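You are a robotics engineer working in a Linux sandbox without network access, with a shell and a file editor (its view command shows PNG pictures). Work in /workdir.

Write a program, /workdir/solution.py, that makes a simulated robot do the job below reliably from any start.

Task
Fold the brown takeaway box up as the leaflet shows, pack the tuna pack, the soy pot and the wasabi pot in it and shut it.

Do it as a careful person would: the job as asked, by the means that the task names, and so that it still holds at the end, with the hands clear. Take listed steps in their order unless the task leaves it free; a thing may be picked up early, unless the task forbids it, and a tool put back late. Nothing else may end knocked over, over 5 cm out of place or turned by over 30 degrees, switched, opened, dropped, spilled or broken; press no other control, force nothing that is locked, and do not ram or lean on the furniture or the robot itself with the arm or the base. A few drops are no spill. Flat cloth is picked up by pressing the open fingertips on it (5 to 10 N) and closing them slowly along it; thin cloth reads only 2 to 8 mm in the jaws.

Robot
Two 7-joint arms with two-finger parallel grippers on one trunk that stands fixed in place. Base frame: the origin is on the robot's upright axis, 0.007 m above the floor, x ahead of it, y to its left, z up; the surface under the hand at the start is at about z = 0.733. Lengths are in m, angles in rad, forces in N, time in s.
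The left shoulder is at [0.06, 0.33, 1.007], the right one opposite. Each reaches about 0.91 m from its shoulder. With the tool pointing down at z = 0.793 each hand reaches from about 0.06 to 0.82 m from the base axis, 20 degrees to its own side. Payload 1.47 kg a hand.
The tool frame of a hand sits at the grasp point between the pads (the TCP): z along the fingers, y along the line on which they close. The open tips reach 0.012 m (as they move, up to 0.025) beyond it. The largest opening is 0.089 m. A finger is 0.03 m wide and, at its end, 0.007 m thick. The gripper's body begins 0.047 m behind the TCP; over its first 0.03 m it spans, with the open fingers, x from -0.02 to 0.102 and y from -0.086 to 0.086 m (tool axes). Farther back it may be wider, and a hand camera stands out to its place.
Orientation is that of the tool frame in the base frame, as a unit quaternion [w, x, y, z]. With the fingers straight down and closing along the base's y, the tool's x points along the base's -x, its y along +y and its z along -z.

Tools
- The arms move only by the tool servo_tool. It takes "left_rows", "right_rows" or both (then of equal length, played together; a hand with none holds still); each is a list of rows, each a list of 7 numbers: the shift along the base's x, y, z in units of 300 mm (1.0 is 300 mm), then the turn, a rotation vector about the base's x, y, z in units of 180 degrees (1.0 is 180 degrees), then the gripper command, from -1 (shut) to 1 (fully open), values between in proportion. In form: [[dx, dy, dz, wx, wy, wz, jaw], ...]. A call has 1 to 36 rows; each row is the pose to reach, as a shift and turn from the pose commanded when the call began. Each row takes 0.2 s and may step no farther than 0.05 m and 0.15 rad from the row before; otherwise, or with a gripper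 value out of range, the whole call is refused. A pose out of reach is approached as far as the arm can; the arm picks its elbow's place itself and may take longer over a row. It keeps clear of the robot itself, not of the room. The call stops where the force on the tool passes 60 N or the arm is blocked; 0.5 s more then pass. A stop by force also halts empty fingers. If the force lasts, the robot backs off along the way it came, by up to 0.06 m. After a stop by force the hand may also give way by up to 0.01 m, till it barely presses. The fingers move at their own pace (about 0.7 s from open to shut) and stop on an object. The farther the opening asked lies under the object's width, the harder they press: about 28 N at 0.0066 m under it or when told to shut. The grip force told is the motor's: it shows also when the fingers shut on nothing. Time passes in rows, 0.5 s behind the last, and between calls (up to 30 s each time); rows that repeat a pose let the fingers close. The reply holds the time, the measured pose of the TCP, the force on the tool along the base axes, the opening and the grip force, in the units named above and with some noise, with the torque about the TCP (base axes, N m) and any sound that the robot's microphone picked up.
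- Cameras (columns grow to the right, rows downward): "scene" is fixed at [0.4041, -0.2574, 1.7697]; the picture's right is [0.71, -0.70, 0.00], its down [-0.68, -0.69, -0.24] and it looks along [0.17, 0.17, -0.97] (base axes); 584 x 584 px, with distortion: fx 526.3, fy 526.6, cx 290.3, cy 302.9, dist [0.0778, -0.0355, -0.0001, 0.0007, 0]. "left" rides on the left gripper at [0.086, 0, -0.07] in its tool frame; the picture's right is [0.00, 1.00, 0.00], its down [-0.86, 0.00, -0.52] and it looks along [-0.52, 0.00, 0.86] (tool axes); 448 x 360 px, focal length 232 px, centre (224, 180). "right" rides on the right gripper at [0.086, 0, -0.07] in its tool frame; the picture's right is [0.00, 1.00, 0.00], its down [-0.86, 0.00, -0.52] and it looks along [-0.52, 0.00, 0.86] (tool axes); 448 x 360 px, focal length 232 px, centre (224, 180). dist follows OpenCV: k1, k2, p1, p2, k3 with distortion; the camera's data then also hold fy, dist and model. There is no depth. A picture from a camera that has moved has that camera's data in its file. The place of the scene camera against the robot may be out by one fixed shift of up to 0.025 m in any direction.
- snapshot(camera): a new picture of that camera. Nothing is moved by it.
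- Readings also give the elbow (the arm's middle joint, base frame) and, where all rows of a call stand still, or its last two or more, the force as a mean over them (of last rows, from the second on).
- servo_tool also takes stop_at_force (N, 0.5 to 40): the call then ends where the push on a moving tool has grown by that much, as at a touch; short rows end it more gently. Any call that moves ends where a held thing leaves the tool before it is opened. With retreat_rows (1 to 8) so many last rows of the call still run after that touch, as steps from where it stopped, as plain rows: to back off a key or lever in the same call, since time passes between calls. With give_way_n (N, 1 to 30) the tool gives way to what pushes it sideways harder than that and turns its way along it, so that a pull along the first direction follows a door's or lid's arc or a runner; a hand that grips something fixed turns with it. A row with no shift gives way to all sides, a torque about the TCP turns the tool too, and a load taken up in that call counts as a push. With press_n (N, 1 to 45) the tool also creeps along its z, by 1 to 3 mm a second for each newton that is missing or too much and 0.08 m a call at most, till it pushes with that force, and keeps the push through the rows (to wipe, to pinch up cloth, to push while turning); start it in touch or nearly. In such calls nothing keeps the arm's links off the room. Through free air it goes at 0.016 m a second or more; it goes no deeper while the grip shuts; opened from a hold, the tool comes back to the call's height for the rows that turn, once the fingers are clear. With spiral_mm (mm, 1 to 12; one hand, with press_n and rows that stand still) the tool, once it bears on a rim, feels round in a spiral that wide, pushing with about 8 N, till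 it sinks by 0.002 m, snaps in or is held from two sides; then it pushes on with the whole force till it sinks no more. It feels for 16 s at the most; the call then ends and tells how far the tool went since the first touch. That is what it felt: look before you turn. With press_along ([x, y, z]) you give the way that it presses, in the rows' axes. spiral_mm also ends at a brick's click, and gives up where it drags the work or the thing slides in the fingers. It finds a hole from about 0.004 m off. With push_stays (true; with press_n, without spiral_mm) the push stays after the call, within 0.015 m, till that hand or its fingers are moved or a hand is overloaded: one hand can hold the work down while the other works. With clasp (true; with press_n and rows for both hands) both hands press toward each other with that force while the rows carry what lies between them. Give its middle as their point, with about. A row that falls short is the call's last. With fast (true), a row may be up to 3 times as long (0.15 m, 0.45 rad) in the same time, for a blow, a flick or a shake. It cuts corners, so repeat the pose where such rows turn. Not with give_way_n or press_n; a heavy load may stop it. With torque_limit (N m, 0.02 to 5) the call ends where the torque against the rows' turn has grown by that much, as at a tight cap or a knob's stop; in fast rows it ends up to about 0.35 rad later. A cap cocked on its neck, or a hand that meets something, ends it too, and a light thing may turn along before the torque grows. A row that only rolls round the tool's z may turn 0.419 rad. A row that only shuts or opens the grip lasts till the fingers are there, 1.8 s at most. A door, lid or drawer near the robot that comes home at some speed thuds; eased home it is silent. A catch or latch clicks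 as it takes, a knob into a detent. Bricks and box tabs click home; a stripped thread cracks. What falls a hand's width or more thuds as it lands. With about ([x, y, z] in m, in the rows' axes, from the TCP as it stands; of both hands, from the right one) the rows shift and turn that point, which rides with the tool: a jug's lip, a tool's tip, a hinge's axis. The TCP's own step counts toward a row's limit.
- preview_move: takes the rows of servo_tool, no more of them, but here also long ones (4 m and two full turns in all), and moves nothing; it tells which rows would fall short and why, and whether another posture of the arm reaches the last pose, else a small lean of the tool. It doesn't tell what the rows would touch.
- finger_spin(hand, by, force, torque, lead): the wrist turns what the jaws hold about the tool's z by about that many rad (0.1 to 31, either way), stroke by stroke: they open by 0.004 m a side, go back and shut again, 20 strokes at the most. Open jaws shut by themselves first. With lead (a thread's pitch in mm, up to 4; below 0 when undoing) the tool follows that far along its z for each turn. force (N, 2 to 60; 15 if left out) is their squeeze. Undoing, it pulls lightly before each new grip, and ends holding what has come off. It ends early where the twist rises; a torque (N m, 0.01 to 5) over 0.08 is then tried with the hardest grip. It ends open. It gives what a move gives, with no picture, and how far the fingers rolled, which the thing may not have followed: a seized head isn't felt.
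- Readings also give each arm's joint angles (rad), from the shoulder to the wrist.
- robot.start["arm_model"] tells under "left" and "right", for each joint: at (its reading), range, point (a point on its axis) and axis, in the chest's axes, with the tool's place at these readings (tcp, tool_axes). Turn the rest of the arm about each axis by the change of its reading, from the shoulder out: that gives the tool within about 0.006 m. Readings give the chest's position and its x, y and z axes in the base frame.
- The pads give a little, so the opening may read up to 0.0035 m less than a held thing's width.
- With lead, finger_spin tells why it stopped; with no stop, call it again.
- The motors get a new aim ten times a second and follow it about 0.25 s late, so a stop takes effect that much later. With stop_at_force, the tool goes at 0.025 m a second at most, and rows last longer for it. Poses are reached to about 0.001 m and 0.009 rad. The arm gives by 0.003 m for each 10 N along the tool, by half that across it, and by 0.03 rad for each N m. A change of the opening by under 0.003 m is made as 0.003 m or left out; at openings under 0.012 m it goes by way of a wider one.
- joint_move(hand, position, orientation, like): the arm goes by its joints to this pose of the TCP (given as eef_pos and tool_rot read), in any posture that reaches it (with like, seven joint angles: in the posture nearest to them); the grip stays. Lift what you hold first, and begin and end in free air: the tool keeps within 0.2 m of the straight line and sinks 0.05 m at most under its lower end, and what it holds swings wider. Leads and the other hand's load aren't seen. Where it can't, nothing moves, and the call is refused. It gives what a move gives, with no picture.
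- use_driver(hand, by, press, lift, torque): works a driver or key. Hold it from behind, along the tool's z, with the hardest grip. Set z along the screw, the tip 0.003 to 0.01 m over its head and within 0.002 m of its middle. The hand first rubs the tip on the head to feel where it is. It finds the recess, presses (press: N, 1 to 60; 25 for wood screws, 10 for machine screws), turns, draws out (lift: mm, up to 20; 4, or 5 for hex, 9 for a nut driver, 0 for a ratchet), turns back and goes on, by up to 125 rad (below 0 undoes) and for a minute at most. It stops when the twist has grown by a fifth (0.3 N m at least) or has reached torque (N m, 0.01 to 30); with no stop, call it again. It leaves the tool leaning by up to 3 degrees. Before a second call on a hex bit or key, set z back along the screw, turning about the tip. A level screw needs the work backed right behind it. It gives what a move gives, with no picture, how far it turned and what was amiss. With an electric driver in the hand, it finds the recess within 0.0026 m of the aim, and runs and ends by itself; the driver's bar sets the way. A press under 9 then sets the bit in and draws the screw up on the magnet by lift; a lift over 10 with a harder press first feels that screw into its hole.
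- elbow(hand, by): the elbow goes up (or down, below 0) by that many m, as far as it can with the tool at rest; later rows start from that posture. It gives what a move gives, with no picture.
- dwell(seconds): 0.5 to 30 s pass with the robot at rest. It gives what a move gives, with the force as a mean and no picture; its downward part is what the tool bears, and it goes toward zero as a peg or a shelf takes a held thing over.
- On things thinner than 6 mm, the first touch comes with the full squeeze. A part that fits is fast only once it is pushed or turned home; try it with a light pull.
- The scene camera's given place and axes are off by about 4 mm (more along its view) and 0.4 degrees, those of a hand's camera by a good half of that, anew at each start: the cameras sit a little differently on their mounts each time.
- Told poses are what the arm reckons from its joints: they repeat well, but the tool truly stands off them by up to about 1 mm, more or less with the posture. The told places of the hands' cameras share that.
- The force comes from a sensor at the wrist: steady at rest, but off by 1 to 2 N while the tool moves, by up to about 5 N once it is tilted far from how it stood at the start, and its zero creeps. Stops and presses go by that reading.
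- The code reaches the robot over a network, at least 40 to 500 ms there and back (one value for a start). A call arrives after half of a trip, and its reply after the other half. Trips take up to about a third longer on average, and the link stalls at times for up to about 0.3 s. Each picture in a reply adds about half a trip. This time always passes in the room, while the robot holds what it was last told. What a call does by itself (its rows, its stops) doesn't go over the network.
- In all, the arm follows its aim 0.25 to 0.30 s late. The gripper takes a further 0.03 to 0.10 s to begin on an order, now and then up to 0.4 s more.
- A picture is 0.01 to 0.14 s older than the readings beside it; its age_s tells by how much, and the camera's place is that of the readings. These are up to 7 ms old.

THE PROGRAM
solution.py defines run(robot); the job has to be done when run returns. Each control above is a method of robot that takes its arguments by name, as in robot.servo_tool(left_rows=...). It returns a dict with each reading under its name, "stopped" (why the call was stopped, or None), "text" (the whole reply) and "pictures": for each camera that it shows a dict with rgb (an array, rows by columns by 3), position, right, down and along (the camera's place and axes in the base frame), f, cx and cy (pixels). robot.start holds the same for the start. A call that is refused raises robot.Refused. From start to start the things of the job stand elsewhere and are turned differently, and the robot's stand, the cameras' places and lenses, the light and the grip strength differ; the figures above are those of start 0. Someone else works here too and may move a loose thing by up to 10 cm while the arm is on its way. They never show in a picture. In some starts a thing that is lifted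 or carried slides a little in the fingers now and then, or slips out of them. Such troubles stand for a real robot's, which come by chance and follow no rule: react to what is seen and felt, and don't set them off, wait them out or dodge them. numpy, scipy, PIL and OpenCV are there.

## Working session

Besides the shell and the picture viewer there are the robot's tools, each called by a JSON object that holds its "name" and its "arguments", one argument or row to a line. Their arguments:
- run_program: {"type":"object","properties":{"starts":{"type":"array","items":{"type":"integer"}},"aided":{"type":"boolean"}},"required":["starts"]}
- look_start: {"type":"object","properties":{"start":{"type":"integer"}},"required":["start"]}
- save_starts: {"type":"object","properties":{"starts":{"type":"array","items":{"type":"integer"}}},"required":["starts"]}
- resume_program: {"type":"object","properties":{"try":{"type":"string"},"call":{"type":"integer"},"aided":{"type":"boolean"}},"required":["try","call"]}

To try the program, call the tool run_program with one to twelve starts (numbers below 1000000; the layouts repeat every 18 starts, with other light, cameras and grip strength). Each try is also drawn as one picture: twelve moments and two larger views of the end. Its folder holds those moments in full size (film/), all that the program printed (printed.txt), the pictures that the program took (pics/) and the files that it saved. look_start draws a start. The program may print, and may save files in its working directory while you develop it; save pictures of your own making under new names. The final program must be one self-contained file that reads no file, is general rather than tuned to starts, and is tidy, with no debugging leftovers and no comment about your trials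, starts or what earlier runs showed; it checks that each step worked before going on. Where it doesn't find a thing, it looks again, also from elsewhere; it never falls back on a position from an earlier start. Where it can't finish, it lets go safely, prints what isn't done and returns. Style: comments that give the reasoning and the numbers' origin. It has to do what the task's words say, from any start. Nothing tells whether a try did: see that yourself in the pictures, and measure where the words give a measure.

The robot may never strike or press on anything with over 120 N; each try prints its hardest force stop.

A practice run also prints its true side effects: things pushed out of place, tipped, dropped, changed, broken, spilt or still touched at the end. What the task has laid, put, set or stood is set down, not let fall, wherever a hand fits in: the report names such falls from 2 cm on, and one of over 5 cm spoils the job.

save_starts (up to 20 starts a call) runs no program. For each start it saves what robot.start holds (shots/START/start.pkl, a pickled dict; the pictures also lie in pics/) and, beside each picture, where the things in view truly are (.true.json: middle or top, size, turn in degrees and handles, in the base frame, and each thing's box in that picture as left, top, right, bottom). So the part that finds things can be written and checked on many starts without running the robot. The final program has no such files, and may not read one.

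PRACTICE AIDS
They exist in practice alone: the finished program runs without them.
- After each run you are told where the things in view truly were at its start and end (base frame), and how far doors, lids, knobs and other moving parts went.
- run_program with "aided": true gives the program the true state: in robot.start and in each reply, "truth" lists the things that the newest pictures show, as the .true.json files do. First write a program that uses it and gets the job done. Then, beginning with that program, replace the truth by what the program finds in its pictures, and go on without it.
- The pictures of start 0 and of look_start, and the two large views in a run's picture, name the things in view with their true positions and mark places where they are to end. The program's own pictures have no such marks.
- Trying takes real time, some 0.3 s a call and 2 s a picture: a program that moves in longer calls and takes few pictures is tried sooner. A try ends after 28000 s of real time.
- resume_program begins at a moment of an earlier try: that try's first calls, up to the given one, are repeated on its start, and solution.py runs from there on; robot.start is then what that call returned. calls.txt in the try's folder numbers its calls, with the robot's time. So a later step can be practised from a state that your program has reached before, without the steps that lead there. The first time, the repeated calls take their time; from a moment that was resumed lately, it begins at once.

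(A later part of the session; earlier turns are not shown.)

{"name": "run_program", "arguments": {
  "starts": [0,7,8,11,13,17],
  "aided": true
}}

```text
start 0: the program ran to its end; ended at 834 s after 378 calls; force stops 0; side effects: none; picture: runs/062_start0/film.png
truly, at the start (base frame, m): brown takeaway box middle [0.651, -0.216, 0.735], turned 171.0 degrees; tuna pack middle [0.569, 0.059, 0.747], turned -7.0 degrees; brown takeaway box inside top [0.651, -0.218, 0.736], turned 171.0 degrees; soy pot middle [0.578, 0.136, 0.747], turned -7.0 degrees; wasabi pot middle [0.587, 0.215, 0.747], turned -7.0 degrees; grinder nut middle [0.561, 0.351, 0.896], turned -85.0 degrees; grinder head middle [0.561, 0.351, 0.866], turned -85.0 degrees; grinder barrel middle [0.561, 0.351, 0.803], turned -85.0 degrees; order tray middle [0.578, 0.136, 0.737], turned -7.0 degrees; brown takeaway box right side middle [0.54, -0.199, 0.735], turned to 0.0 degrees (shut 90.0, open 0.0); grinder foot middle [0.561, 0.351, 0.815], turned -85.0 degrees; brown takeaway box right back ear middle [0.522, -0.315, 0.735], turned to 0.1 degrees (shut 90.0, open 0.0); brown takeaway box right front ear middle [0.558, -0.083, 0.735], turned to -0.0 degrees (shut 90.0, open 0.0); brown takeaway box right lid wing middle [0.515, -0.431, 0.735], turned to 0.0 degrees (shut 90.0, open 0.0); worn burr middle [0.471, 0.469, 0.746], turned -85.0 degrees; brown takeaway box back wall middle [0.633, -0.332, 0.735], turned to 0.0 degrees (shut 90.0, open 0.0)
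truly, at the end (base frame, m): brown takeaway box middle [0.484, -0.133, 0.735], turned 180.0 degrees; brown takeaway box inside top [0.484, -0.135, 0.736], turned 180.0 degrees; brown takeaway box wall top middle [0.484, -0.045, 0.785], turned to 94.2 degrees (shut 90.0, open 0.0); brown takeaway box front wall middle [0.484, -0.041, 0.76], turned to 89.5 degrees (shut 90.0, open 0.0); brown takeaway box inner wall middle [0.484, -0.049, 0.76], turned to 84.9 degrees (shut 90.0, open 0.0); order tray middle [0.578, 0.136, 0.737], turned -7.0 degrees; brown takeaway box back wall middle [0.483, -0.225, 0.76], turned to 90.5 degrees (shut 90.0, open 0.0); brown takeaway box left back ear middle [0.542, -0.22, 0.76], turned to 93.6 degrees (shut 90.0, open 0.0); brown takeaway box lid middle [0.484, -0.138, 0.783], turned to 90.9 degrees (shut 90.0, open 0.0); brown takeaway box left lid wing middle [0.564, -0.135, 0.764], turned to 95.9 degrees (shut 90.0, open 0.0); brown takeaway box right lid wing middle [0.401, -0.135, 0.763], turned to 87.9 degrees (shut 90.0, open 0.0); brown takeaway box right side middle [0.397, -0.133, 0.76], turned to 89.7 degrees (shut 90.0, open 0.0); brown takeaway box left side middle [0.57, -0.133, 0.76], turned to 89.7 degrees (shut 90.0, open 0.0); grinder head middle [0.561, 0.351, 0.866], turned -85.0 degrees; grinder nut middle [0.561, 0.351, 0.896], turned -85.0 degrees; grinder barrel middle [0.561, 0.351, 0.803], turned -85.0 degrees
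truly, parts that move: brown takeaway box right side turns from 90 (shut) to 0 (open) degrees: 0 at the start, 0 to 150.7 on the way, 89.7 at the end; brown takeaway box right back ear turns from 90 (shut) to 0 (open) degrees: 0.1 at the start, -43.8 to 156.8 on the way, 91.7 at the end; brown takeaway box right front ear turns from 90 (shut) to 0 (open) degrees: -0 at the start, -43.9 to 139.3 on the way, 89.6 at the end; brown takeaway box right lid wing turns from 90 (shut) to 0 (open) degrees: 0 at the start, 0 to 103.3 on the way, 87.9 at the end; brown takeaway box back wall turns from 90 (shut) to 0 (open) degrees: 0 at the start, 0 to 90.6 on the way, 90.5 at the end; brown takeaway box inner wall turns from 90 (shut) to 0 (open) degrees: 0 at the start, 0 to 109.3 on the way, 84.9 at the end; brown takeaway box lid turns from 90 (shut) to 0 (open) degrees: -0 at the start, -2.6 to 90.9 on the way, 90.9 at the end; brown takeaway box left back ear turns from 90 (shut) to 0 (open) degrees: 0.1 at the start, -37.5 to 161.1 on the way, 93.6 at the end
The box is folded, packed and shut.

start 7: the program ran to its end; ended at 812 s after 388 calls; force stops 0; side effects: order tray was pushed out of place; picture: runs/062_start7/film.png
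truly, at the start (base frame, m): brown takeaway box middle [0.594, -0.25, 0.737], turned 162.0 degrees; tuna pack middle [0.487, 0.045, 0.749], turned 14.0 degrees; brown takeaway box inside top [0.594, -0.252, 0.739], turned 162.0 degrees; soy pot middle [0.47, 0.118, 0.75], turned 14.0 degrees; wasabi pot middle [0.451, 0.195, 0.75], turned 14.0 degrees; grinder nut middle [0.522, 0.342, 0.887], turned -88.0 degrees; grinder head middle [0.522, 0.342, 0.859], turned -88.0 degrees; order tray middle [0.47, 0.118, 0.74], turned 14.0 degrees; grinder barrel middle [0.522, 0.342, 0.801], turned -88.0 degrees; brown takeaway box right side middle [0.487, -0.216, 0.737], turned to -0.0 degrees (shut 90.0, open 0.0); brown takeaway box right back ear middle [0.452, -0.328, 0.738], turned to 0.1 degrees (shut 90.0, open 0.0); grinder foot middle [0.522, 0.342, 0.812], turned -88.0 degrees; brown takeaway box right front ear middle [0.523, -0.104, 0.738], turned to 0.0 degrees (shut 90.0, open 0.0); brown takeaway box back wall middle [0.559, -0.362, 0.738], turned to 0.1 degrees (shut 90.0, open 0.0); brown takeaway box right lid wing middle [0.427, -0.441, 0.738], turned to 0.0 degrees (shut 90.0, open 0.0); brown takeaway box front wall middle [0.629, -0.138, 0.738], turned to 0.1 degrees (shut 90.0, open 0.0)
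truly, at the end (base frame, m): brown takeaway box middle [0.454, -0.137, 0.738], turned 180.0 degrees; brown takeaway box wall top middle [0.454, -0.048, 0.788], turned to 94.9 degrees (shut 90.0, open 0.0); brown takeaway box front wall middle [0.454, -0.045, 0.763], turned to 89.5 degrees (shut 90.0, open 0.0); order tray middle [0.456, 0.178, 0.74], turned 3.0 degrees; brown takeaway box inner wall middle [0.454, -0.052, 0.763], turned to 84.3 degrees (shut 90.0, open 0.0); brown takeaway box back wall middle [0.454, -0.228, 0.763], turned to 90.5 degrees (shut 90.0, open 0.0); brown takeaway box left back ear middle [0.512, -0.224, 0.763], turned to 92.1 degrees (shut 90.0, open 0.0); brown takeaway box lid middle [0.454, -0.141, 0.787], turned to 90.6 degrees (shut 90.0, open 0.0); brown takeaway box left lid wing middle [0.534, -0.138, 0.767], turned to 95.5 degrees (shut 90.0, open 0.0); brown takeaway box right lid wing middle [0.371, -0.138, 0.767], turned to 88.0 degrees (shut 90.0, open 0.0); brown takeaway box left side middle [0.541, -0.137, 0.763], turned to 89.8 degrees (shut 90.0, open 0.0); brown takeaway box right side middle [0.368, -0.137, 0.763], turned to 89.9 degrees (shut 90.0, open 0.0); grinder head middle [0.522, 0.342, 0.859], turned -88.0 degrees; grinder nut middle [0.522, 0.342, 0.887], turned -88.0 degrees; grinder barrel middle [0.522, 0.342, 0.801], turned -88.0 degrees; grinder foot middle [0.522, 0.342, 0.812], turned -88.0 degrees
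truly, parts that move: brown takeaway box right side turns from 90 (shut) to 0 (open) degrees: -0 at the start, -0 to 153.5 on the way, 89.9 at the end; brown takeaway box right back ear turns from 90 (shut) to 0 (open) degrees: 0.1 at the start, -53.9 to 158.1 on the way, 92 at the end; brown takeaway box right front ear turns from 90 (shut) to 0 (open) degrees: 0 at the start, -54 to 139 on the way, 89.6 at the end; brown takeaway box back wall turns from 90 (shut) to 0 (open) degrees: 0.1 at the start, -0.4 to 90.6 on the way, 90.5 at the end; brown takeaway box right lid wing turns from 90 (shut) to 0 (open) degrees: 0 at the start, 0 to 104.6 on the way, 88 at the end; brown takeaway box front wall turns from 90 (shut) to 0 (open) degrees: 0.1 at the start, -0 to 91.4 on the way, 89.5 at the end; brown takeaway box lid turns from 90 (shut) to 0 (open) degrees: -0.1 at the start, -3.4 to 90.6 on the way, 90.6 at the end; brown takeaway box left back ear turns from 90 (shut) to 0 (open) degrees: 0.1 at the start, -38.8 to 158.3 on the way, 92.1 at the end
The box is folded, packed and shut.

start 8: the program ran to its end; ended at 430 s after 251 calls; force stops 0; side effects: none; picture: runs/062_start8/film.png
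truly, at the start (base frame, m): brown takeaway box middle [0.608, -0.201, 0.751], turned -175.0 degrees; tuna pack middle [0.591, 0.202, 0.763], turned -154.0 degrees; brown takeaway box inside top [0.608, -0.203, 0.752], turned -175.0 degrees; soy pot middle [0.622, 0.138, 0.764], turned -154.0 degrees; wasabi pot middle [0.654, 0.071, 0.764], turned -154.0 degrees; brown takeaway box right side middle [0.497, -0.212, 0.751], turned to 0.0 degrees (shut 90.0, open 0.0); brown takeaway box right front ear middle [0.486, -0.095, 0.751], turned to -0.0 degrees (shut 90.0, open 0.0); brown takeaway box right back ear middle [0.508, -0.328, 0.751], turned to 0.1 degrees (shut 90.0, open 0.0); brown takeaway box front wall middle [0.597, -0.084, 0.751], turned to 0.1 degrees (shut 90.0, open 0.0); brown takeaway box wall top middle [0.595, -0.056, 0.751], turned to 0.0 degrees (shut 90.0, open 0.0); brown takeaway box back wall middle [0.619, -0.318, 0.751], turned to 0.0 degrees (shut 90.0, open 0.0); brown takeaway box inner wall middle [0.592, -0.027, 0.751], turned to 0.0 degrees (shut 90.0, open 0.0); order tray middle [0.622, 0.138, 0.753], turned -154.0 degrees; brown takeaway box right lid wing middle [0.529, -0.442, 0.751], turned to 0.0 degrees (shut 90.0, open 0.0); grinder nut middle [0.711, 0.317, 0.902], turned -98.0 degrees; grinder head middle [0.711, 0.317, 0.874], turned -98.0 degrees
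truly, at the end (base frame, m): brown takeaway box middle [0.537, -0.252, 0.751], turned 180.0 degrees; tuna pack middle [0.591, 0.202, 0.763], turned -154.0 degrees; brown takeaway box inside top [0.537, -0.254, 0.752], turned 180.0 degrees; soy pot middle [0.622, 0.138, 0.764], turned -154.0 degrees; wasabi pot middle [0.654, 0.071, 0.764], turned -154.0 degrees; brown takeaway box left back ear middle [0.599, -0.345, 0.78], turned to 81.3 degrees (shut 90.0, open 0.0); brown takeaway box right back ear middle [0.478, -0.344, 0.777], turned to 81.8 degrees (shut 90.0, open 0.0); brown takeaway box back wall middle [0.537, -0.37, 0.751], turned to 1.0 degrees (shut 90.0, open 0.0); brown takeaway box left side middle [0.627, -0.252, 0.776], turned to 81.7 degrees (shut 90.0, open 0.0); brown takeaway box right side middle [0.45, -0.252, 0.776], turned to 88.4 degrees (shut 90.0, open 0.0); brown takeaway box left front ear middle [0.599, -0.159, 0.78], turned to 79.5 degrees (shut 90.0, open 0.0); brown takeaway box right front ear middle [0.479, -0.159, 0.777], turned to 79.6 degrees (shut 90.0, open 0.0); brown takeaway box wall top middle [0.537, -0.108, 0.764], turned to 1.1 degrees (shut 90.0, open 0.0); brown takeaway box front wall middle [0.537, -0.136, 0.757], turned to 14.0 degrees (shut 90.0, open 0.0); brown takeaway box inner wall middle [0.537, -0.08, 0.772], turned to 0.3 degrees (shut 90.0, open 0.0); brown takeaway box lid middle [0.536, -0.482, 0.751], turned to -1.2 degrees (shut 90.0, open 0.0)
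truly, parts that move: brown takeaway box right side turns from 90 (shut) to 0 (open) degrees: 0 at the start, 0 to 152.3 on the way, 88.4 at the end; brown takeaway box right front ear turns from 90 (shut) to 0 (open) degrees: -0 at the start, -50.5 to 139.4 on the way, 79.6 at the end; brown takeaway box right back ear turns from 90 (shut) to 0 (open) degrees: 0.1 at the start, -50.4 to 141.9 on the way, 81.8 at the end; brown takeaway box front wall turns from 90 (shut) to 0 (open) degrees: 0.1 at the start, -0.2 to 33.2 on the way, 14 at the end; brown takeaway box wall top turns from 90 (shut) to 0 (open) degrees: 0 at the start, 0 to 3.7 on the way, 1.1 at the end; brown takeaway box back wall turns from 90 (shut) to 0 (open) degrees: 0 at the start, 0 to 16.5 on the way, 1 at the end; brown takeaway box inner wall turns from 90 (shut) to 0 (open) degrees: 0 at the start, 0 to 0.3 on the way, 0.3 at the end; brown takeaway box right lid wing turns from 90 (shut) to 0 (open) degrees: 0 at the start, 0 to 1.4 on the way, 1.3 at the end
Trouble: left hand out of reach, approached as far as the arm can: row 5 (row 5: the arm is stretched; short by 0.033 m and 0.0 rad)
Trouble in standing back: left hand out of reach, approached as far as the arm can: row 7 (row 7: the arm is stretched; short by 0.009 m and 0.0 rad)
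Trouble: left hand out of reach, approached as far as the arm can: row 5 (row 5: the arm is stretched; short by 0.034 m and 0.0 rad)
Trouble in standing back: left hand out of reach, approached as far as the arm can: row 7 (row 7: the arm is stretched; short by 0.007 m and 0.0 rad)
Trouble: left hand out of reach, approached as far as the arm can: row 5 (row 5: the arm is stretched; short by 0.034 m and 0.0 rad)
Trouble in standing back: left hand out of reach, approached as far as the arm can: row 7 (row 7: the arm is stretched; short by 0.009 m and 0.0 rad)
Trouble: left hand out of reach, approached as far as the arm can: row 5 (row 5: the arm is stretched; short by 0.033 m and 0.0 rad)
Trouble in standing back: left hand out of reach, approached as far as the arm can: row 7 (row 7: the arm is stretched; short by 0.007 m and 0.0 rad)
Not done: raising and locking the front wall; folding the back wall, the wings and the flap; packing the tuna pack; packing the soy pot; packing the wasabi pot; shutting the lid

start 11: the program ran to its end; ended at 268 s after 177 calls; force stops 0; side effects: takeaway is still touched; picture: runs/062_start11/film.png
truly, at the start (base frame, m): brown takeaway box middle [0.596, -0.29, 0.735], turned -167.0 degrees; tuna pack middle [0.689, 0.234, 0.748], turned 161.0 degrees; brown takeaway box inside top [0.596, -0.292, 0.736], turned -167.0 degrees; soy pot middle [0.663, 0.161, 0.747], turned 161.0 degrees; wasabi pot middle [0.636, 0.084, 0.747], turned 161.0 degrees; brown takeaway box right front ear middle [0.46, -0.201, 0.735], turned to -0.0 degrees (shut 90.0, open 0.0); worn burr middle [0.541, 0.518, 0.747], turned -89.0 degrees; spares dish middle [0.541, 0.518, 0.739], turned -89.0 degrees; brown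 takeaway box wall top middle [0.563, -0.148, 0.735], turned to 0.0 degrees (shut 90.0, open 0.0); brown takeaway box inner wall middle [0.557, -0.12, 0.735], turned to 0.0 degrees (shut 90.0, open 0.0); brown takeaway box front wall middle [0.569, -0.176, 0.735], turned to 0.1 degrees (shut 90.0, open 0.0); brown takeaway box right side middle [0.486, -0.315, 0.735], turned to 0.0 degrees (shut 90.0, open 0.0); grinder nut middle [0.624, 0.394, 0.894], turned -89.0 degrees; grinder head middle [0.624, 0.394, 0.865], turned -89.0 degrees; grinder barrel middle [0.624, 0.394, 0.802], turned -89.0 degrees; brown takeaway box left front ear middle [0.679, -0.151, 0.735], turned to -0.0 degrees (shut 90.0, open 0.0)
truly, at the end (base frame, m): brown takeaway box middle [0.543, -0.173, 0.735], turned -179.0 degrees; tuna pack middle [0.689, 0.234, 0.748], turned 161.0 degrees; brown takeaway box inside top [0.543, -0.175, 0.736], turned -179.0 degrees; soy pot middle [0.663, 0.161, 0.747], turned 161.0 degrees; wasabi pot middle [0.636, 0.084, 0.747], turned 161.0 degrees; brown takeaway box right side middle [0.45, -0.175, 0.76], turned to 74.8 degrees (shut 90.0, open 0.0); brown takeaway box left side middle [0.646, -0.171, 0.755], turned to 51.4 degrees (shut 90.0, open 0.0); brown takeaway box back wall middle [0.545, -0.291, 0.736], turned to 1.6 degrees (shut 90.0, open 0.0); brown takeaway box left back ear middle [0.648, -0.288, 0.755], turned to 0.6 degrees (shut 90.0, open 0.0); brown takeaway box right back ear middle [0.444, -0.291, 0.757], turned to -16.6 degrees (shut 90.0, open 0.0); brown takeaway box front wall middle [0.541, -0.056, 0.735], turned to 0.5 degrees (shut 90.0, open 0.0); brown takeaway box right front ear middle [0.439, -0.059, 0.757],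 turned to -16.6 degrees (shut 90.0, open 0.0); brown takeaway box wall top middle [0.54, -0.027, 0.735], turned to -0.0 degrees (shut 90.0, open 0.0); brown takeaway box left front ear middle [0.643, -0.054, 0.755], turned to 0.0 degrees (shut 90.0, open 0.0); brown takeaway box inner wall middle [0.54, 0.001, 0.736], turned to -0.0 degrees (shut 90.0, open 0.0); brown takeaway box lid middle [0.548, -0.402, 0.736], turned to -2.0 degrees (shut 90.0, open 0.0)
truly, parts that move: brown takeaway box right front ear turns from 90 (shut) to 0 (open) degrees: -0 at the start, -48.2 to 0.1 on the way, -16.6 at the end; brown takeaway box wall top turns from 90 (shut) to 0 (open) degrees: 0 at the start, 0 to 0 on the way, -0 at the end; brown takeaway box inner wall turns from 90 (shut) to 0 (open) degrees: 0 at the start, 0 to 0 on the way, -0 at the end; brown takeaway box front wall turns from 90 (shut) to 0 (open) degrees: 0.1 at the start, -0 to 3.2 on the way, 0.5 at the end; brown takeaway box right side turns from 90 (shut) to 0 (open) degrees: 0 at the start, 0 to 151.9 on the way, 74.8 at the end; brown takeaway box left front ear turns from 90 (shut) to 0 (open) degrees: -0 at the start, -0.1 to -0 on the way, 0 at the end; brown takeaway box right back ear turns from 90 (shut) to 0 (open) degrees: 0.1 at the start, -48.2 to 0.2 on the way, -16.6 at the end; brown takeaway box back wall turns from 90 (shut) to 0 (open) degrees: 0 at the start, 0 to 18.2 on the way, 1.6 at the end
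Trouble: right hand out of reach, approached as far as the arm can: row 2 (row 2: the arm is stretched; short by 0.006 m and 0.0 rad)
Trouble in standing back: right hand out of reach, approached as far as the arm can: row 1 (row 1: the arm is stretched; short by 0.014 m and 0.0 rad)
Trouble: right hand out of reach, approached as far as the arm can: row 2 (row 2: the arm is stretched; short by 0.009 m and 0.0 rad)
Trouble in standing back: right hand out of reach, approached as far as the arm can: row 1 (row 1: the arm is stretched; short by 0.009 m and 0.0 rad)
Trouble: right hand out of reach, approached as far as the arm can: row 2 (row 2: the arm is stretched; short by 0.009 m and 0.0 rad)
Trouble in standing back: right hand out of reach, approached as far as the arm can: row 1 (row 1: the arm is stretched; short by 0.014 m and 0.0 rad)
Trouble: right hand out of reach, approached as far as the arm can: row 2 (row 2: the arm is stretched; short by 0.009 m and 0.0 rad)
Trouble in standing back: right hand out of reach, approached as far as the arm can: row 1 (row 1: the arm is stretched; short by 0.013 m and 0.0 rad)
Not done: folding the sides up; folding the ears in; raising and locking the front wall; folding the back wall, the wings and the flap; packing the tuna pack; packing the soy pot; packing the wasabi pot; shutting the lid

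start 13: the program ran to its end; ended at 443 s after 251 calls; force stops 0; side effects: none; picture: runs/062_start13/film.png
truly, at the start (base frame, m): brown takeaway box middle [0.631, -0.21, 0.74], turned 172.0 degrees; tuna pack middle [0.681, 0.206, 0.753], turned 136.0 degrees; brown takeaway box inside top [0.631, -0.212, 0.742], turned 172.0 degrees; soy pot middle [0.634, 0.157, 0.753], turned 136.0 degrees; wasabi pot middle [0.585, 0.105, 0.753], turned 136.0 degrees; grinder nut middle [0.621, 0.372, 0.897], turned -89.0 degrees; brown takeaway box right side middle [0.52, -0.195, 0.74], turned to -0.0 degrees (shut 90.0, open 0.0); grinder head middle [0.621, 0.372, 0.868], turned -89.0 degrees; brown takeaway box right front ear middle [0.536, -0.079, 0.74], turned to 0.0 degrees (shut 90.0, open 0.0); brown takeaway box right back ear middle [0.504, -0.311, 0.74], turned to 0.1 degrees (shut 90.0, open 0.0); order tray middle [0.634, 0.157, 0.743], turned 136.0 degrees; grinder barrel middle [0.621, 0.372, 0.807], turned -89.0 degrees; brown takeaway box front wall middle [0.647, -0.094, 0.74], turned to 0.1 degrees (shut 90.0, open 0.0); brown takeaway box back wall middle [0.615, -0.327, 0.74], turned to 0.1 degrees (shut 90.0, open 0.0); brown takeaway box wall top middle [0.651, -0.066, 0.741], turned to 0.0 degrees (shut 90.0, open 0.0); grinder foot middle [0.621, 0.372, 0.819], turned -89.0 degrees
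truly, at the end (base frame, m): brown takeaway box middle [0.545, -0.221, 0.74], turned 180.0 degrees; tuna pack middle [0.681, 0.206, 0.753], turned 136.0 degrees; brown takeaway box inside top [0.545, -0.222, 0.742], turned 180.0 degrees; soy pot middle [0.634, 0.157, 0.753], turned 136.0 degrees; wasabi pot middle [0.585, 0.105, 0.753], turned 136.0 degrees; brown takeaway box right back ear middle [0.486, -0.312, 0.766], turned to 82.2 degrees (shut 90.0, open 0.0); brown takeaway box left back ear middle [0.607, -0.314, 0.77], turned to 81.1 degrees (shut 90.0, open 0.0); brown takeaway box back wall middle [0.544, -0.338, 0.74], turned to 0.0 degrees (shut 90.0, open 0.0); brown takeaway box right side middle [0.458, -0.22, 0.766], turned to 89.9 degrees (shut 90.0, open 0.0); brown takeaway box left side middle [0.636, -0.221, 0.766], turned to 79.9 degrees (shut 90.0, open 0.0); brown takeaway box left front ear middle [0.608, -0.127, 0.771], turned to 78.9 degrees (shut 90.0, open 0.0); brown takeaway box right front ear middle [0.488, -0.127, 0.766], turned to 80.4 degrees (shut 90.0, open 0.0); brown takeaway box front wall middle [0.546, -0.104, 0.747], turned to 13.8 degrees (shut 90.0, open 0.0); brown takeaway box lid middle [0.543, -0.45, 0.74], turned to -0.0 degrees (shut 90.0, open 0.0); brown takeaway box wall top middle [0.546, -0.076, 0.754], turned to 1.1 degrees (shut 90.0, open 0.0); brown takeaway box inner wall middle [0.546, -0.049, 0.761], turned to 0.7 degrees (shut 90.0, open 0.0)
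truly, parts that move: brown takeaway box right side turns from 90 (shut) to 0 (open) degrees: -0 at the start, -0 to 155.4 on the way, 89.9 at the end; brown takeaway box right front ear turns from 90 (shut) to 0 (open) degrees: 0 at the start, -60.9 to 139.8 on the way, 80.4 at the end; brown takeaway box right back ear turns from 90 (shut) to 0 (open) degrees: 0.1 at the start, -60.8 to 142.4 on the way, 82.2 at the end; brown takeaway box front wall turns from 90 (shut) to 0 (open) degrees: 0.1 at the start, -0.1 to 32.7 on the way, 13.8 at the end; brown takeaway box back wall turns from 90 (shut) to 0 (open) degrees: 0.1 at the start, -2.6 to 13.5 on the way, 0 at the end; brown takeaway box wall top turns from 90 (shut) to 0 (open) degrees: 0 at the start, 0 to 4 on the way, 1.1 at the end; brown takeaway box right lid wing turns from 90 (shut) to 0 (open) degrees: 0 at the start, 0 to 4.4 on the way, 1.3 at the end; brown takeaway box lid turns from 90 (shut) to 0 (open) degrees: -0.1 at the start, -0.1 to 5.5 on the way, -0 at the end
Trouble: left hand out of reach, approached as far as the arm can: row 5 (row 5: the arm is stretched; short by 0.02 m and 0.0 rad)
Trouble in standing back: left hand out of reach, approached as far as the arm can: row 7 (row 7: the arm is stretched; short by 0.007 m and 0.0 rad)
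Trouble: left hand out of reach, approached as far as the arm can: row 5 (row 5: the arm is stretched; short by 0.02 m and 0.0 rad)
Trouble in standing back: left hand out of reach, approached as far as the arm can: row 8 (row 8: the arm is stretched; short by 0.01 m and 0.0 rad)
Trouble: left hand out of reach, approached as far as the arm can: row 5 (row 5: the arm is stretched; short by 0.02 m and 0.0 rad)
Trouble in standing back: left hand out of reach, approached as far as the arm can: row 7 (row 7: the arm is stretched; short by 0.007 m and 0.0 rad)
Trouble: left hand out of reach, approached as far as the arm can: row 5 (row 5: the arm is stretched; short by 0.021 m and 0.0 rad)
Trouble in standing back: left hand out of reach, approached as far as the arm can: row 7 (row 7: the arm is stretched; short by 0.009 m and 0.0 rad)
Not done: raising and locking the front wall; folding the back wall, the wings and the flap; packing the tuna pack; packing the soy pot; packing the wasabi pot; shutting the lid

start 17: the program ran to its end; ended at 120 s after 70 calls; force stops 0; side effects: none; picture: runs/062_start17/film.png
truly, at the start (base frame, m): brown takeaway box middle [0.658, -0.194, 0.742], turned 135.0 degrees; tuna pack middle [0.718, 0.102, 0.754], turned 58.0 degrees; brown takeaway box inside top [0.656, -0.195, 0.743], turned 135.0 degrees; soy pot middle [0.657, 0.14, 0.754], turned 58.0 degrees; wasabi pot middle [0.594, 0.18, 0.754], turned 58.0 degrees; brown takeaway box right lid wing middle [0.421, -0.286, 0.742], turned to 0.0 degrees (shut 90.0, open 0.0); brown takeaway box right back ear middle [0.496, -0.197, 0.742], turned to 0.1 degrees (shut 90.0, open 0.0); brown takeaway box lid middle [0.495, -0.356, 0.742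], turned to -0.0 degrees (shut 90.0, open 0.0); brown takeaway box back wall middle [0.574, -0.276, 0.742], turned to 0.0 degrees (shut 90.0, open 0.0); brown takeaway box right side middle [0.578, -0.114, 0.742], turned to 0.0 degrees (shut 90.0, open 0.0); brown takeaway box lid flap middle [0.419, -0.431, 0.742], turned to 0.0 degrees (shut 90.0, open 0.0); worn burr middle [0.713, 0.506, 0.753], turned -103.0 degrees; spares dish middle [0.713, 0.506, 0.746], turned -103.0 degrees; brown takeaway box left lid wing middle [0.565, -0.43, 0.742], turned to 0.0 degrees (shut 90.0, open 0.0); brown takeaway box left back ear middle [0.654, -0.355, 0.742], turned to 0.1 degrees (shut 90.0, open 0.0); grinder nut middle [0.761, 0.366, 0.897], turned -103.0 degrees
truly, at the end (base frame, m): brown takeaway box middle [0.658, -0.194, 0.742], turned 135.0 degrees; tuna pack middle [0.719, 0.093, 0.754], turned 57.0 degrees; brown takeaway box inside top [0.657, -0.195, 0.743], turned 135.0 degrees; soy pot middle [0.658, 0.133, 0.754], turned 57.0 degrees; wasabi pot middle [0.595, 0.173, 0.754], turned 57.0 degrees; brown takeaway box right front ear middle [0.662, -0.031, 0.742], turned to 0.0 degrees (shut 90.0, open 0.0); brown takeaway box left back ear middle [0.654, -0.355, 0.742], turned to -0.0 degrees (shut 90.0, open 0.0); brown takeaway box left lid wing middle [0.565, -0.43, 0.742], turned to 0.0 degrees (shut 90.0, open 0.0); brown takeaway box inner wall middle [0.781, -0.07, 0.742], turned to -0.0 degrees (shut 90.0, open 0.0); brown takeaway box wall top middle [0.761, -0.09, 0.742], turned to 0.0 degrees (shut 90.0, open 0.0); brown takeaway box front wall middle [0.741, -0.111, 0.742], turned to 0.1 degrees (shut 90.0, open 0.0); brown takeaway box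 back wall middle [0.575, -0.276, 0.742], turned to -0.0 degrees (shut 90.0, open 0.0); brown takeaway box lid middle [0.495, -0.355, 0.742], turned to 0.0 degrees (shut 90.0, open 0.0); order tray middle [0.658, 0.133, 0.744], turned 57.0 degrees; brown takeaway box right side middle [0.579, -0.114, 0.742], turned to -0.0 degrees (shut 90.0, open 0.0); brown takeaway box left side middle [0.737, -0.273, 0.742], turned to 0.0 degrees (shut 90.0, open 0.0)
truly, parts that move: brown takeaway box right lid wing turns from 90 (shut) to 0 (open) degrees: 0 at the start, 0 to 0 on the way, 0 at the end; brown takeaway box right back ear turns from 90 (shut) to 0 (open) degrees: 0.1 at the start, 0.1 to 0.1 on the way, 0.1 at the end; brown takeaway box lid turns from 90 (shut) to 0 (open) degrees: -0 at the start, -0 to -0 on the way, 0 at the end; brown takeaway box back wall turns from 90 (shut) to 0 (open) degrees: 0 at the start, 0 to 0 on the way, -0 at the end; brown takeaway box right side turns from 90 (shut) to 0 (open) degrees: 0 at the start, 0 to 0 on the way, -0 at the end; brown takeaway box lid flap turns from 90 (shut) to 0 (open) degrees: 0 at the start, 0 to 0 on the way, 0 at the end; brown takeaway box left lid wing turns from 90 (shut) to 0 (open) degrees: 0 at the start, 0 to 0 on the way, 0 at the end; brown takeaway box left back ear turns from 90 (shut) to 0 (open) degrees: 0.1 at the start, -0 to 0.1 on the way, -0 at the end
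Trouble: left hand out of reach, approached as far as the arm can: row 16 (row 16: the arm is stretched; short by 0.006 m and 0.0 rad)
Trouble in standing back: left hand out of reach, approached as far as the arm can: row 4 (row 4: the arm is stretched; short by 0.01 m and 0.0 rad)
Trouble: left hand out of reach, approached as far as the arm can: row 16 (row 16: the arm is stretched; short by 0.006 m and 0.0 rad)
Trouble in standing back: left hand out of reach, approached as far as the arm can: row 5 (row 5: the arm is stretched; short by 0.018 m and 0.0 rad)
Trouble: left hand out of reach, approached as far as the arm can: row 15 (row 15: the arm is stretched; short by 0.004 m and 0.0 rad)
Trouble in standing back: left hand out of reach, approached as far as the arm can: row 4 (row 4: the arm is stretched; short by 0.009 m and 0.0 rad)
Trouble: left hand out of reach, approached as far as the arm can: row 16 (row 16: the arm is stretched; short by 0.006 m and 0.0 rad)
Trouble in standing back: left hand out of reach, approached as far as the arm can: row 4 (row 4: the arm is stretched; short by 0.009 m and 0.0 rad)
Not done: laying the flat box ready; folding the sides up; folding the ears in; raising and locking the front wall; folding the back wall, the wings and the flap; packing the tuna pack; packing the soy pot; packing the wasabi pot; shutting the lid
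```

```bash
cd /workdir && ./L "" "TROUBLE\|REFUSED\|== end\|== failed" 230
```

```text
runs/062_start0
== end call 378 t 832
runs/062_start11
109 TROUBLE right hand out of reach, approached as far as the arm can: row 2 (row 2: the arm is stretched; short by 0.006 m and 0.0 rad) L e(0,0,0) F(-1.3,1.5,23.0) R e(0,0,0) F(0.4,0.0,-0.1) box(-0.5,-0.9,0.5,-0.4) 
114 TROUBLE2 right hand out of reach, approached as far as the arm can: row 1 (row 1: the arm is stretched; short by 0.014 m and 0.0 rad) L e(0,0,0) F(0.8,-1.8,9.7) R e(0,0,0) F(0.4,0.0,-0.2) box(-2.2,13.1,0.5,-0.4) 
130 TROUBLE right hand out of reach, approached as far as the arm can: row 2 (row 2: the arm is stretched; short by 0.009 m and 0.0 rad) L e(0,0,0) F(-1.3,1.1,22.1) R e(0,0,0) F(0.2,-0.1,-0.3) box(0.6,-0.8,0.5,-0.4) 
135 TROUBLE2 right hand out of reach, approached as far as the arm can: row 1 (row 1: the arm is stretched; short by 0.009 m and 0.0 rad) L e(0,0,0) F(0.9,-2.1,9.4) R e(0,0,0) F(0.2,-0.5,0.0) box(-1.1,13.2,0.5,-0.4) 
151 TROUBLE right hand out of reach, approached as far as the arm can: row 2 (row 2: the arm is stretched; short by 0.009 m and 0.0 rad) L e(0,0,0) F(-1.0,1.0,23.4) R e(0,0,0) F(-0.1,0.0,-0.1) box(0.9,-1.9,0.5,-0.4) 
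156 TROUBLE2 right hand out of reach, approached as far as the arm can: row 1 (row 1: the arm is stretched; short by 0.014 m and 0.0 rad) L e(0,0,0) F(0.5,-2.1,10.4) R e(0,0,0) F(-0.1,0.1,-0.1) box(-1.8,12.1,0.5,-0.4) 
172 TROUBLE right hand out of reach, approached as far as the arm can: row 2 (row 2: the arm is stretched; short by 0.009 m and 0.0 rad) L e(0,0,0) F(-1.0,0.3,22.8) R e(0,0,0) F(0.1,-0.1,-0.6) box(1.0,-1.1,0.5,-0.4) 
177 TROUBLE2 right hand out of reach, approached as far as the arm can: row 1 (row 1: the arm is stretched; short by 0.013 m and 0.0 rad) L e(0,0,0) F(0.2,-2.1,9.5) R e(0,0,0) F(0.1,-0.3,-0.7) box(-1.6,13.9,0.5,-0.4) 
== failed call 177 t 267
runs/062_start13
197 TROUBLE left hand out of reach, approached as far as the arm can: row 5 (row 5: the arm is stretched; short by 0.02 m and 0.0 rad) L e(0,0,0) F(-0.1,0.2,-0.2) R e(0,0,0) F(-2.3,0.2,18.7) w61.2 box(-1.8,-1.0,-0.8,-0.3) 
203 TROUBLE2 left hand out of reach, approached as far as the arm can: row 7 (row 7: the arm is stretched; short by 0.007 m and 0.0 rad) L e(0,0,0) F(0.3,0.4,0.4) R e(0,0,0) F(-0.4,0.1,-0.7) w76.0 box(-1.8,-1.0,-0.8,-0.3) 
213 TROUBLE left hand out of reach, approached as far as the arm can: row 5 (row 5: the arm is stretched; short by 0.02 m and 0.0 rad) L e(0,0,0) F(0.2,0.5,0.0) R e(0,0,0) F(-0.6,0.4,16.4) w61.2 box(-0.9,-1.0,-0.8,-0.4) 
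219 TROUBLE2 left hand out of reach, approached as far as the arm can: row 8 (row 8: the arm is stretched; short by 0.01 m and 0.0 rad) L e(0,0,0) F(0.3,0.0,0.2) R e(0,0,0) F(0.1,0.0,-0.2) w76.0 box(-0.9,-1.0,-0.8,-0.4) 
229 TROUBLE left hand out of reach, approached as far as the arm can: row 5 (row 5: the arm is stretched; short by 0.02 m and 0.0 rad) L e(0,0,0) F(0.1,0.4,0.1) R e(0,0,0) F(-1.8,-0.1,17.8) w61.5 box(-1.0,-1.0,-0.8,0.6) 
235 TROUBLE2 left hand out of reach, approached as far as the arm can: row 7 (row 7: the arm is stretched; short by 0.007 m and 0.0 rad) L e(0,0,0) F(0.2,0.4,-0.2) R e(0,0,0) F(-0.3,0.1,-0.3) w76.3 box(0.0,-0.9,-0.8,-0.4) 
245 TROUBLE left hand out of reach, approached as far as the arm can: row 5 (row 5: the arm is stretched; short by 0.021 m and 0.0 rad) L e(0,0,0) F(0.1,0.4,-0.2) R e(0,0,0) F(-2.7,0.7,20.2) w61.2 box(-1.1,-1.0,-0.8,0.6) 
251 TROUBLE2 left hand out of reach, approached as far as the arm can: row 7 (row 7: the arm is stretched; short by 0.009 m and 0.0 rad) L e(0,0,0) F(0.1,0.6,-0.1) R e(0,0,0) F(-0.1,-0.1,-0.1) w76.0 box(-1.1,-1.0,-0.8,0.6) 
== failed call 251 t 443
runs/062_start17
17 TROUBLE left hand out of reach, approached as far as the arm can: row 16 (row 16: the arm is stretched; short by 0.006 m and 0.0 rad) L e(0,0,0) F(-2.1,4.8,10.8) R e(0,0,0) F(0.4,-1.6,3.0) box(1.6,-0.4,-3.5,-0.1) 
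22 TROUBLE2 left hand out of reach, approached as far as the arm can: row 4 (row 4: the arm is stretched; short by 0.01 m and 0.0 rad) L e(0,0,0) F(-0.4,-0.1,-0.4) R e(0,0,0) F(-0.1,0.1,-0.2) box(1.6,-0.4,-3.5,-0.1) 
33 TROUBLE left hand out of reach, approached as far as the arm can: row 16 (row 16: the arm is stretched; short by 0.006 m and 0.0 rad) L e(0,0,0) F(-0.2,4.6,9.9) R e(0,0,0) F(0.7,-1.9,3.1) box(1.6,-0.4,-3.5,-0.1) 
38 TROUBLE2 left hand out of reach, approached as far as the arm can: row 5 (row 5: the arm is stretched; short by 0.018 m and 0.0 rad) L e(0,0,0) F(-0.2,0.4,-0.4) R e(0,0,0) F(0.5,0.1,-0.3) box(1.6,-0.4,-3.5,-0.1) 
49 TROUBLE left hand out of reach, approached as far as the arm can: row 15 (row 15: the arm is stretched; short by 0.004 m and 0.0 rad) L e(0,0,0) F(-2.4,3.5,9.9) R e(0,0,0) F(0.0,-1.9,2.9) box(1.6,-0.4,-3.5,-0.1) 
54 TROUBLE2 left hand out of reach, approached as far as the arm can: row 4 (row 4: the arm is stretched; short by 0.009 m and 0.0 rad) L e(0,0,0) F(0.1,-0.1,0.1) R e(0,0,0) F(0.2,-0.3,-0.2) box(1.6,-0.4,-3.5,-0.1) 
65 TROUBLE left hand out of reach, approached as far as the arm can: row 16 (row 16: the arm is stretched; short by 0.006 m and 0.0 rad) L e(0,0,0) F(-1.5,4.5,10.4) R e(0,0,0) F(-0.5,-1.2,3.6) box(1.6,-0.4,-3.5,-0.1) 
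70 TROUBLE2 left hand out of reach, approached as far as the arm can: row 4 (row 4: the arm is stretched; short by 0.009 m and 0.0 rad) L e(0,0,0) F(-0.5,0.4,-0.7) R e(0,0,0) F(-0.1,0.0,0.0) box(1.6,-0.4,-3.5,-0.1) 
== failed call 70 t 120
runs/062_start7
== end call 388 t 811
runs/062_start8
196 TROUBLE left hand out of reach, approached as far as the arm can: row 5 (row 5: the arm is stretched; short by 0.033 m and 0.0 rad) L e(0,0,0) F(0.0,-0.5,0.2) R e(0,0,0) F(-2.2,0.4,18.5) w61.2 box(-0.3,-0.0,0.2,0.5) 
202 TROUBLE2 left hand out of reach, approached as far as the arm can: row 7 (row 7: the arm is stretched; short by 0.009 m and 0.0 rad) L e(0,0,0) F(0.0,-0.2,-0.1) R e(0,0,0) F(-0.2,0.0,-0.3) w76.0 box(-0.3,-0.0,0.2,0.5) 
213 TROUBLE left hand out of reach, approached as far as the arm can: row 5 (row 5: the arm is stretched; short by 0.034 m and 0.0 rad) L e(0,0,0) F(0.1,0.1,0.0) R e(0,0,0) F(-1.0,0.1,18.9) w61.5 box(-0.4,-0.4,0.2,0.5) 
219 TROUBLE2 left hand out of reach, approached as far as the arm can: row 7 (row 7: the arm is stretched; short by 0.007 m and 0.0 rad) L e(0,0,0) F(-0.1,-0.1,0.4) R e(0,0,0) F(0.3,0.0,-0.1) w76.8 box(-1.4,-0.4,0.2,0.5) ns=88
229 TROUBLE left hand out of reach, approached as far as the arm can: row 5 (row 5: the arm is stretched; short by 0.034 m and 0.0 rad) L e(0,0,0) F(0.3,0.1,0.3) R e(0,0,0) F(-1.5,1.4,18.3) w60.9 box(0.2,-0.1,0.2,0.4) 
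235 TROUBLE2 left hand out of reach, approached as far as the arm can: row 7 (row 7: the arm is stretched; short by 0.009 m and 0.0 rad) L e(0,0,0) F(0.0,-0.4,0.0) R e(0,0,0) F(0.1,-0.4,-0.3) w59.7 box(-2.8,-1.1,0.2,0.4) 
245 TROUBLE left hand out of reach, approached as far as the arm can: row 5 (row 5: the arm is stretched; short by 0.033 m and 0.0 rad) L e(0,0,0) F(0.0,0.1,0.1) R e(0,0,0) F(-1.4,1.0,17.9) w60.9 box(-0.1,-0.2,0.2,0.3) 
251 TROUBLE2 left hand out of reach, approached as far as the arm can: row 7 (row 7: the arm is stretched; short by 0.007 m and 0.0 rad) L e(0,0,0) F(0.0,0.3,0.2) R e(0,0,0) F(-0.3,-0.3,-0.3) w58.8 box(-2.0,-1.2,0.2,0.3) 
== failed call 251 t 429
```

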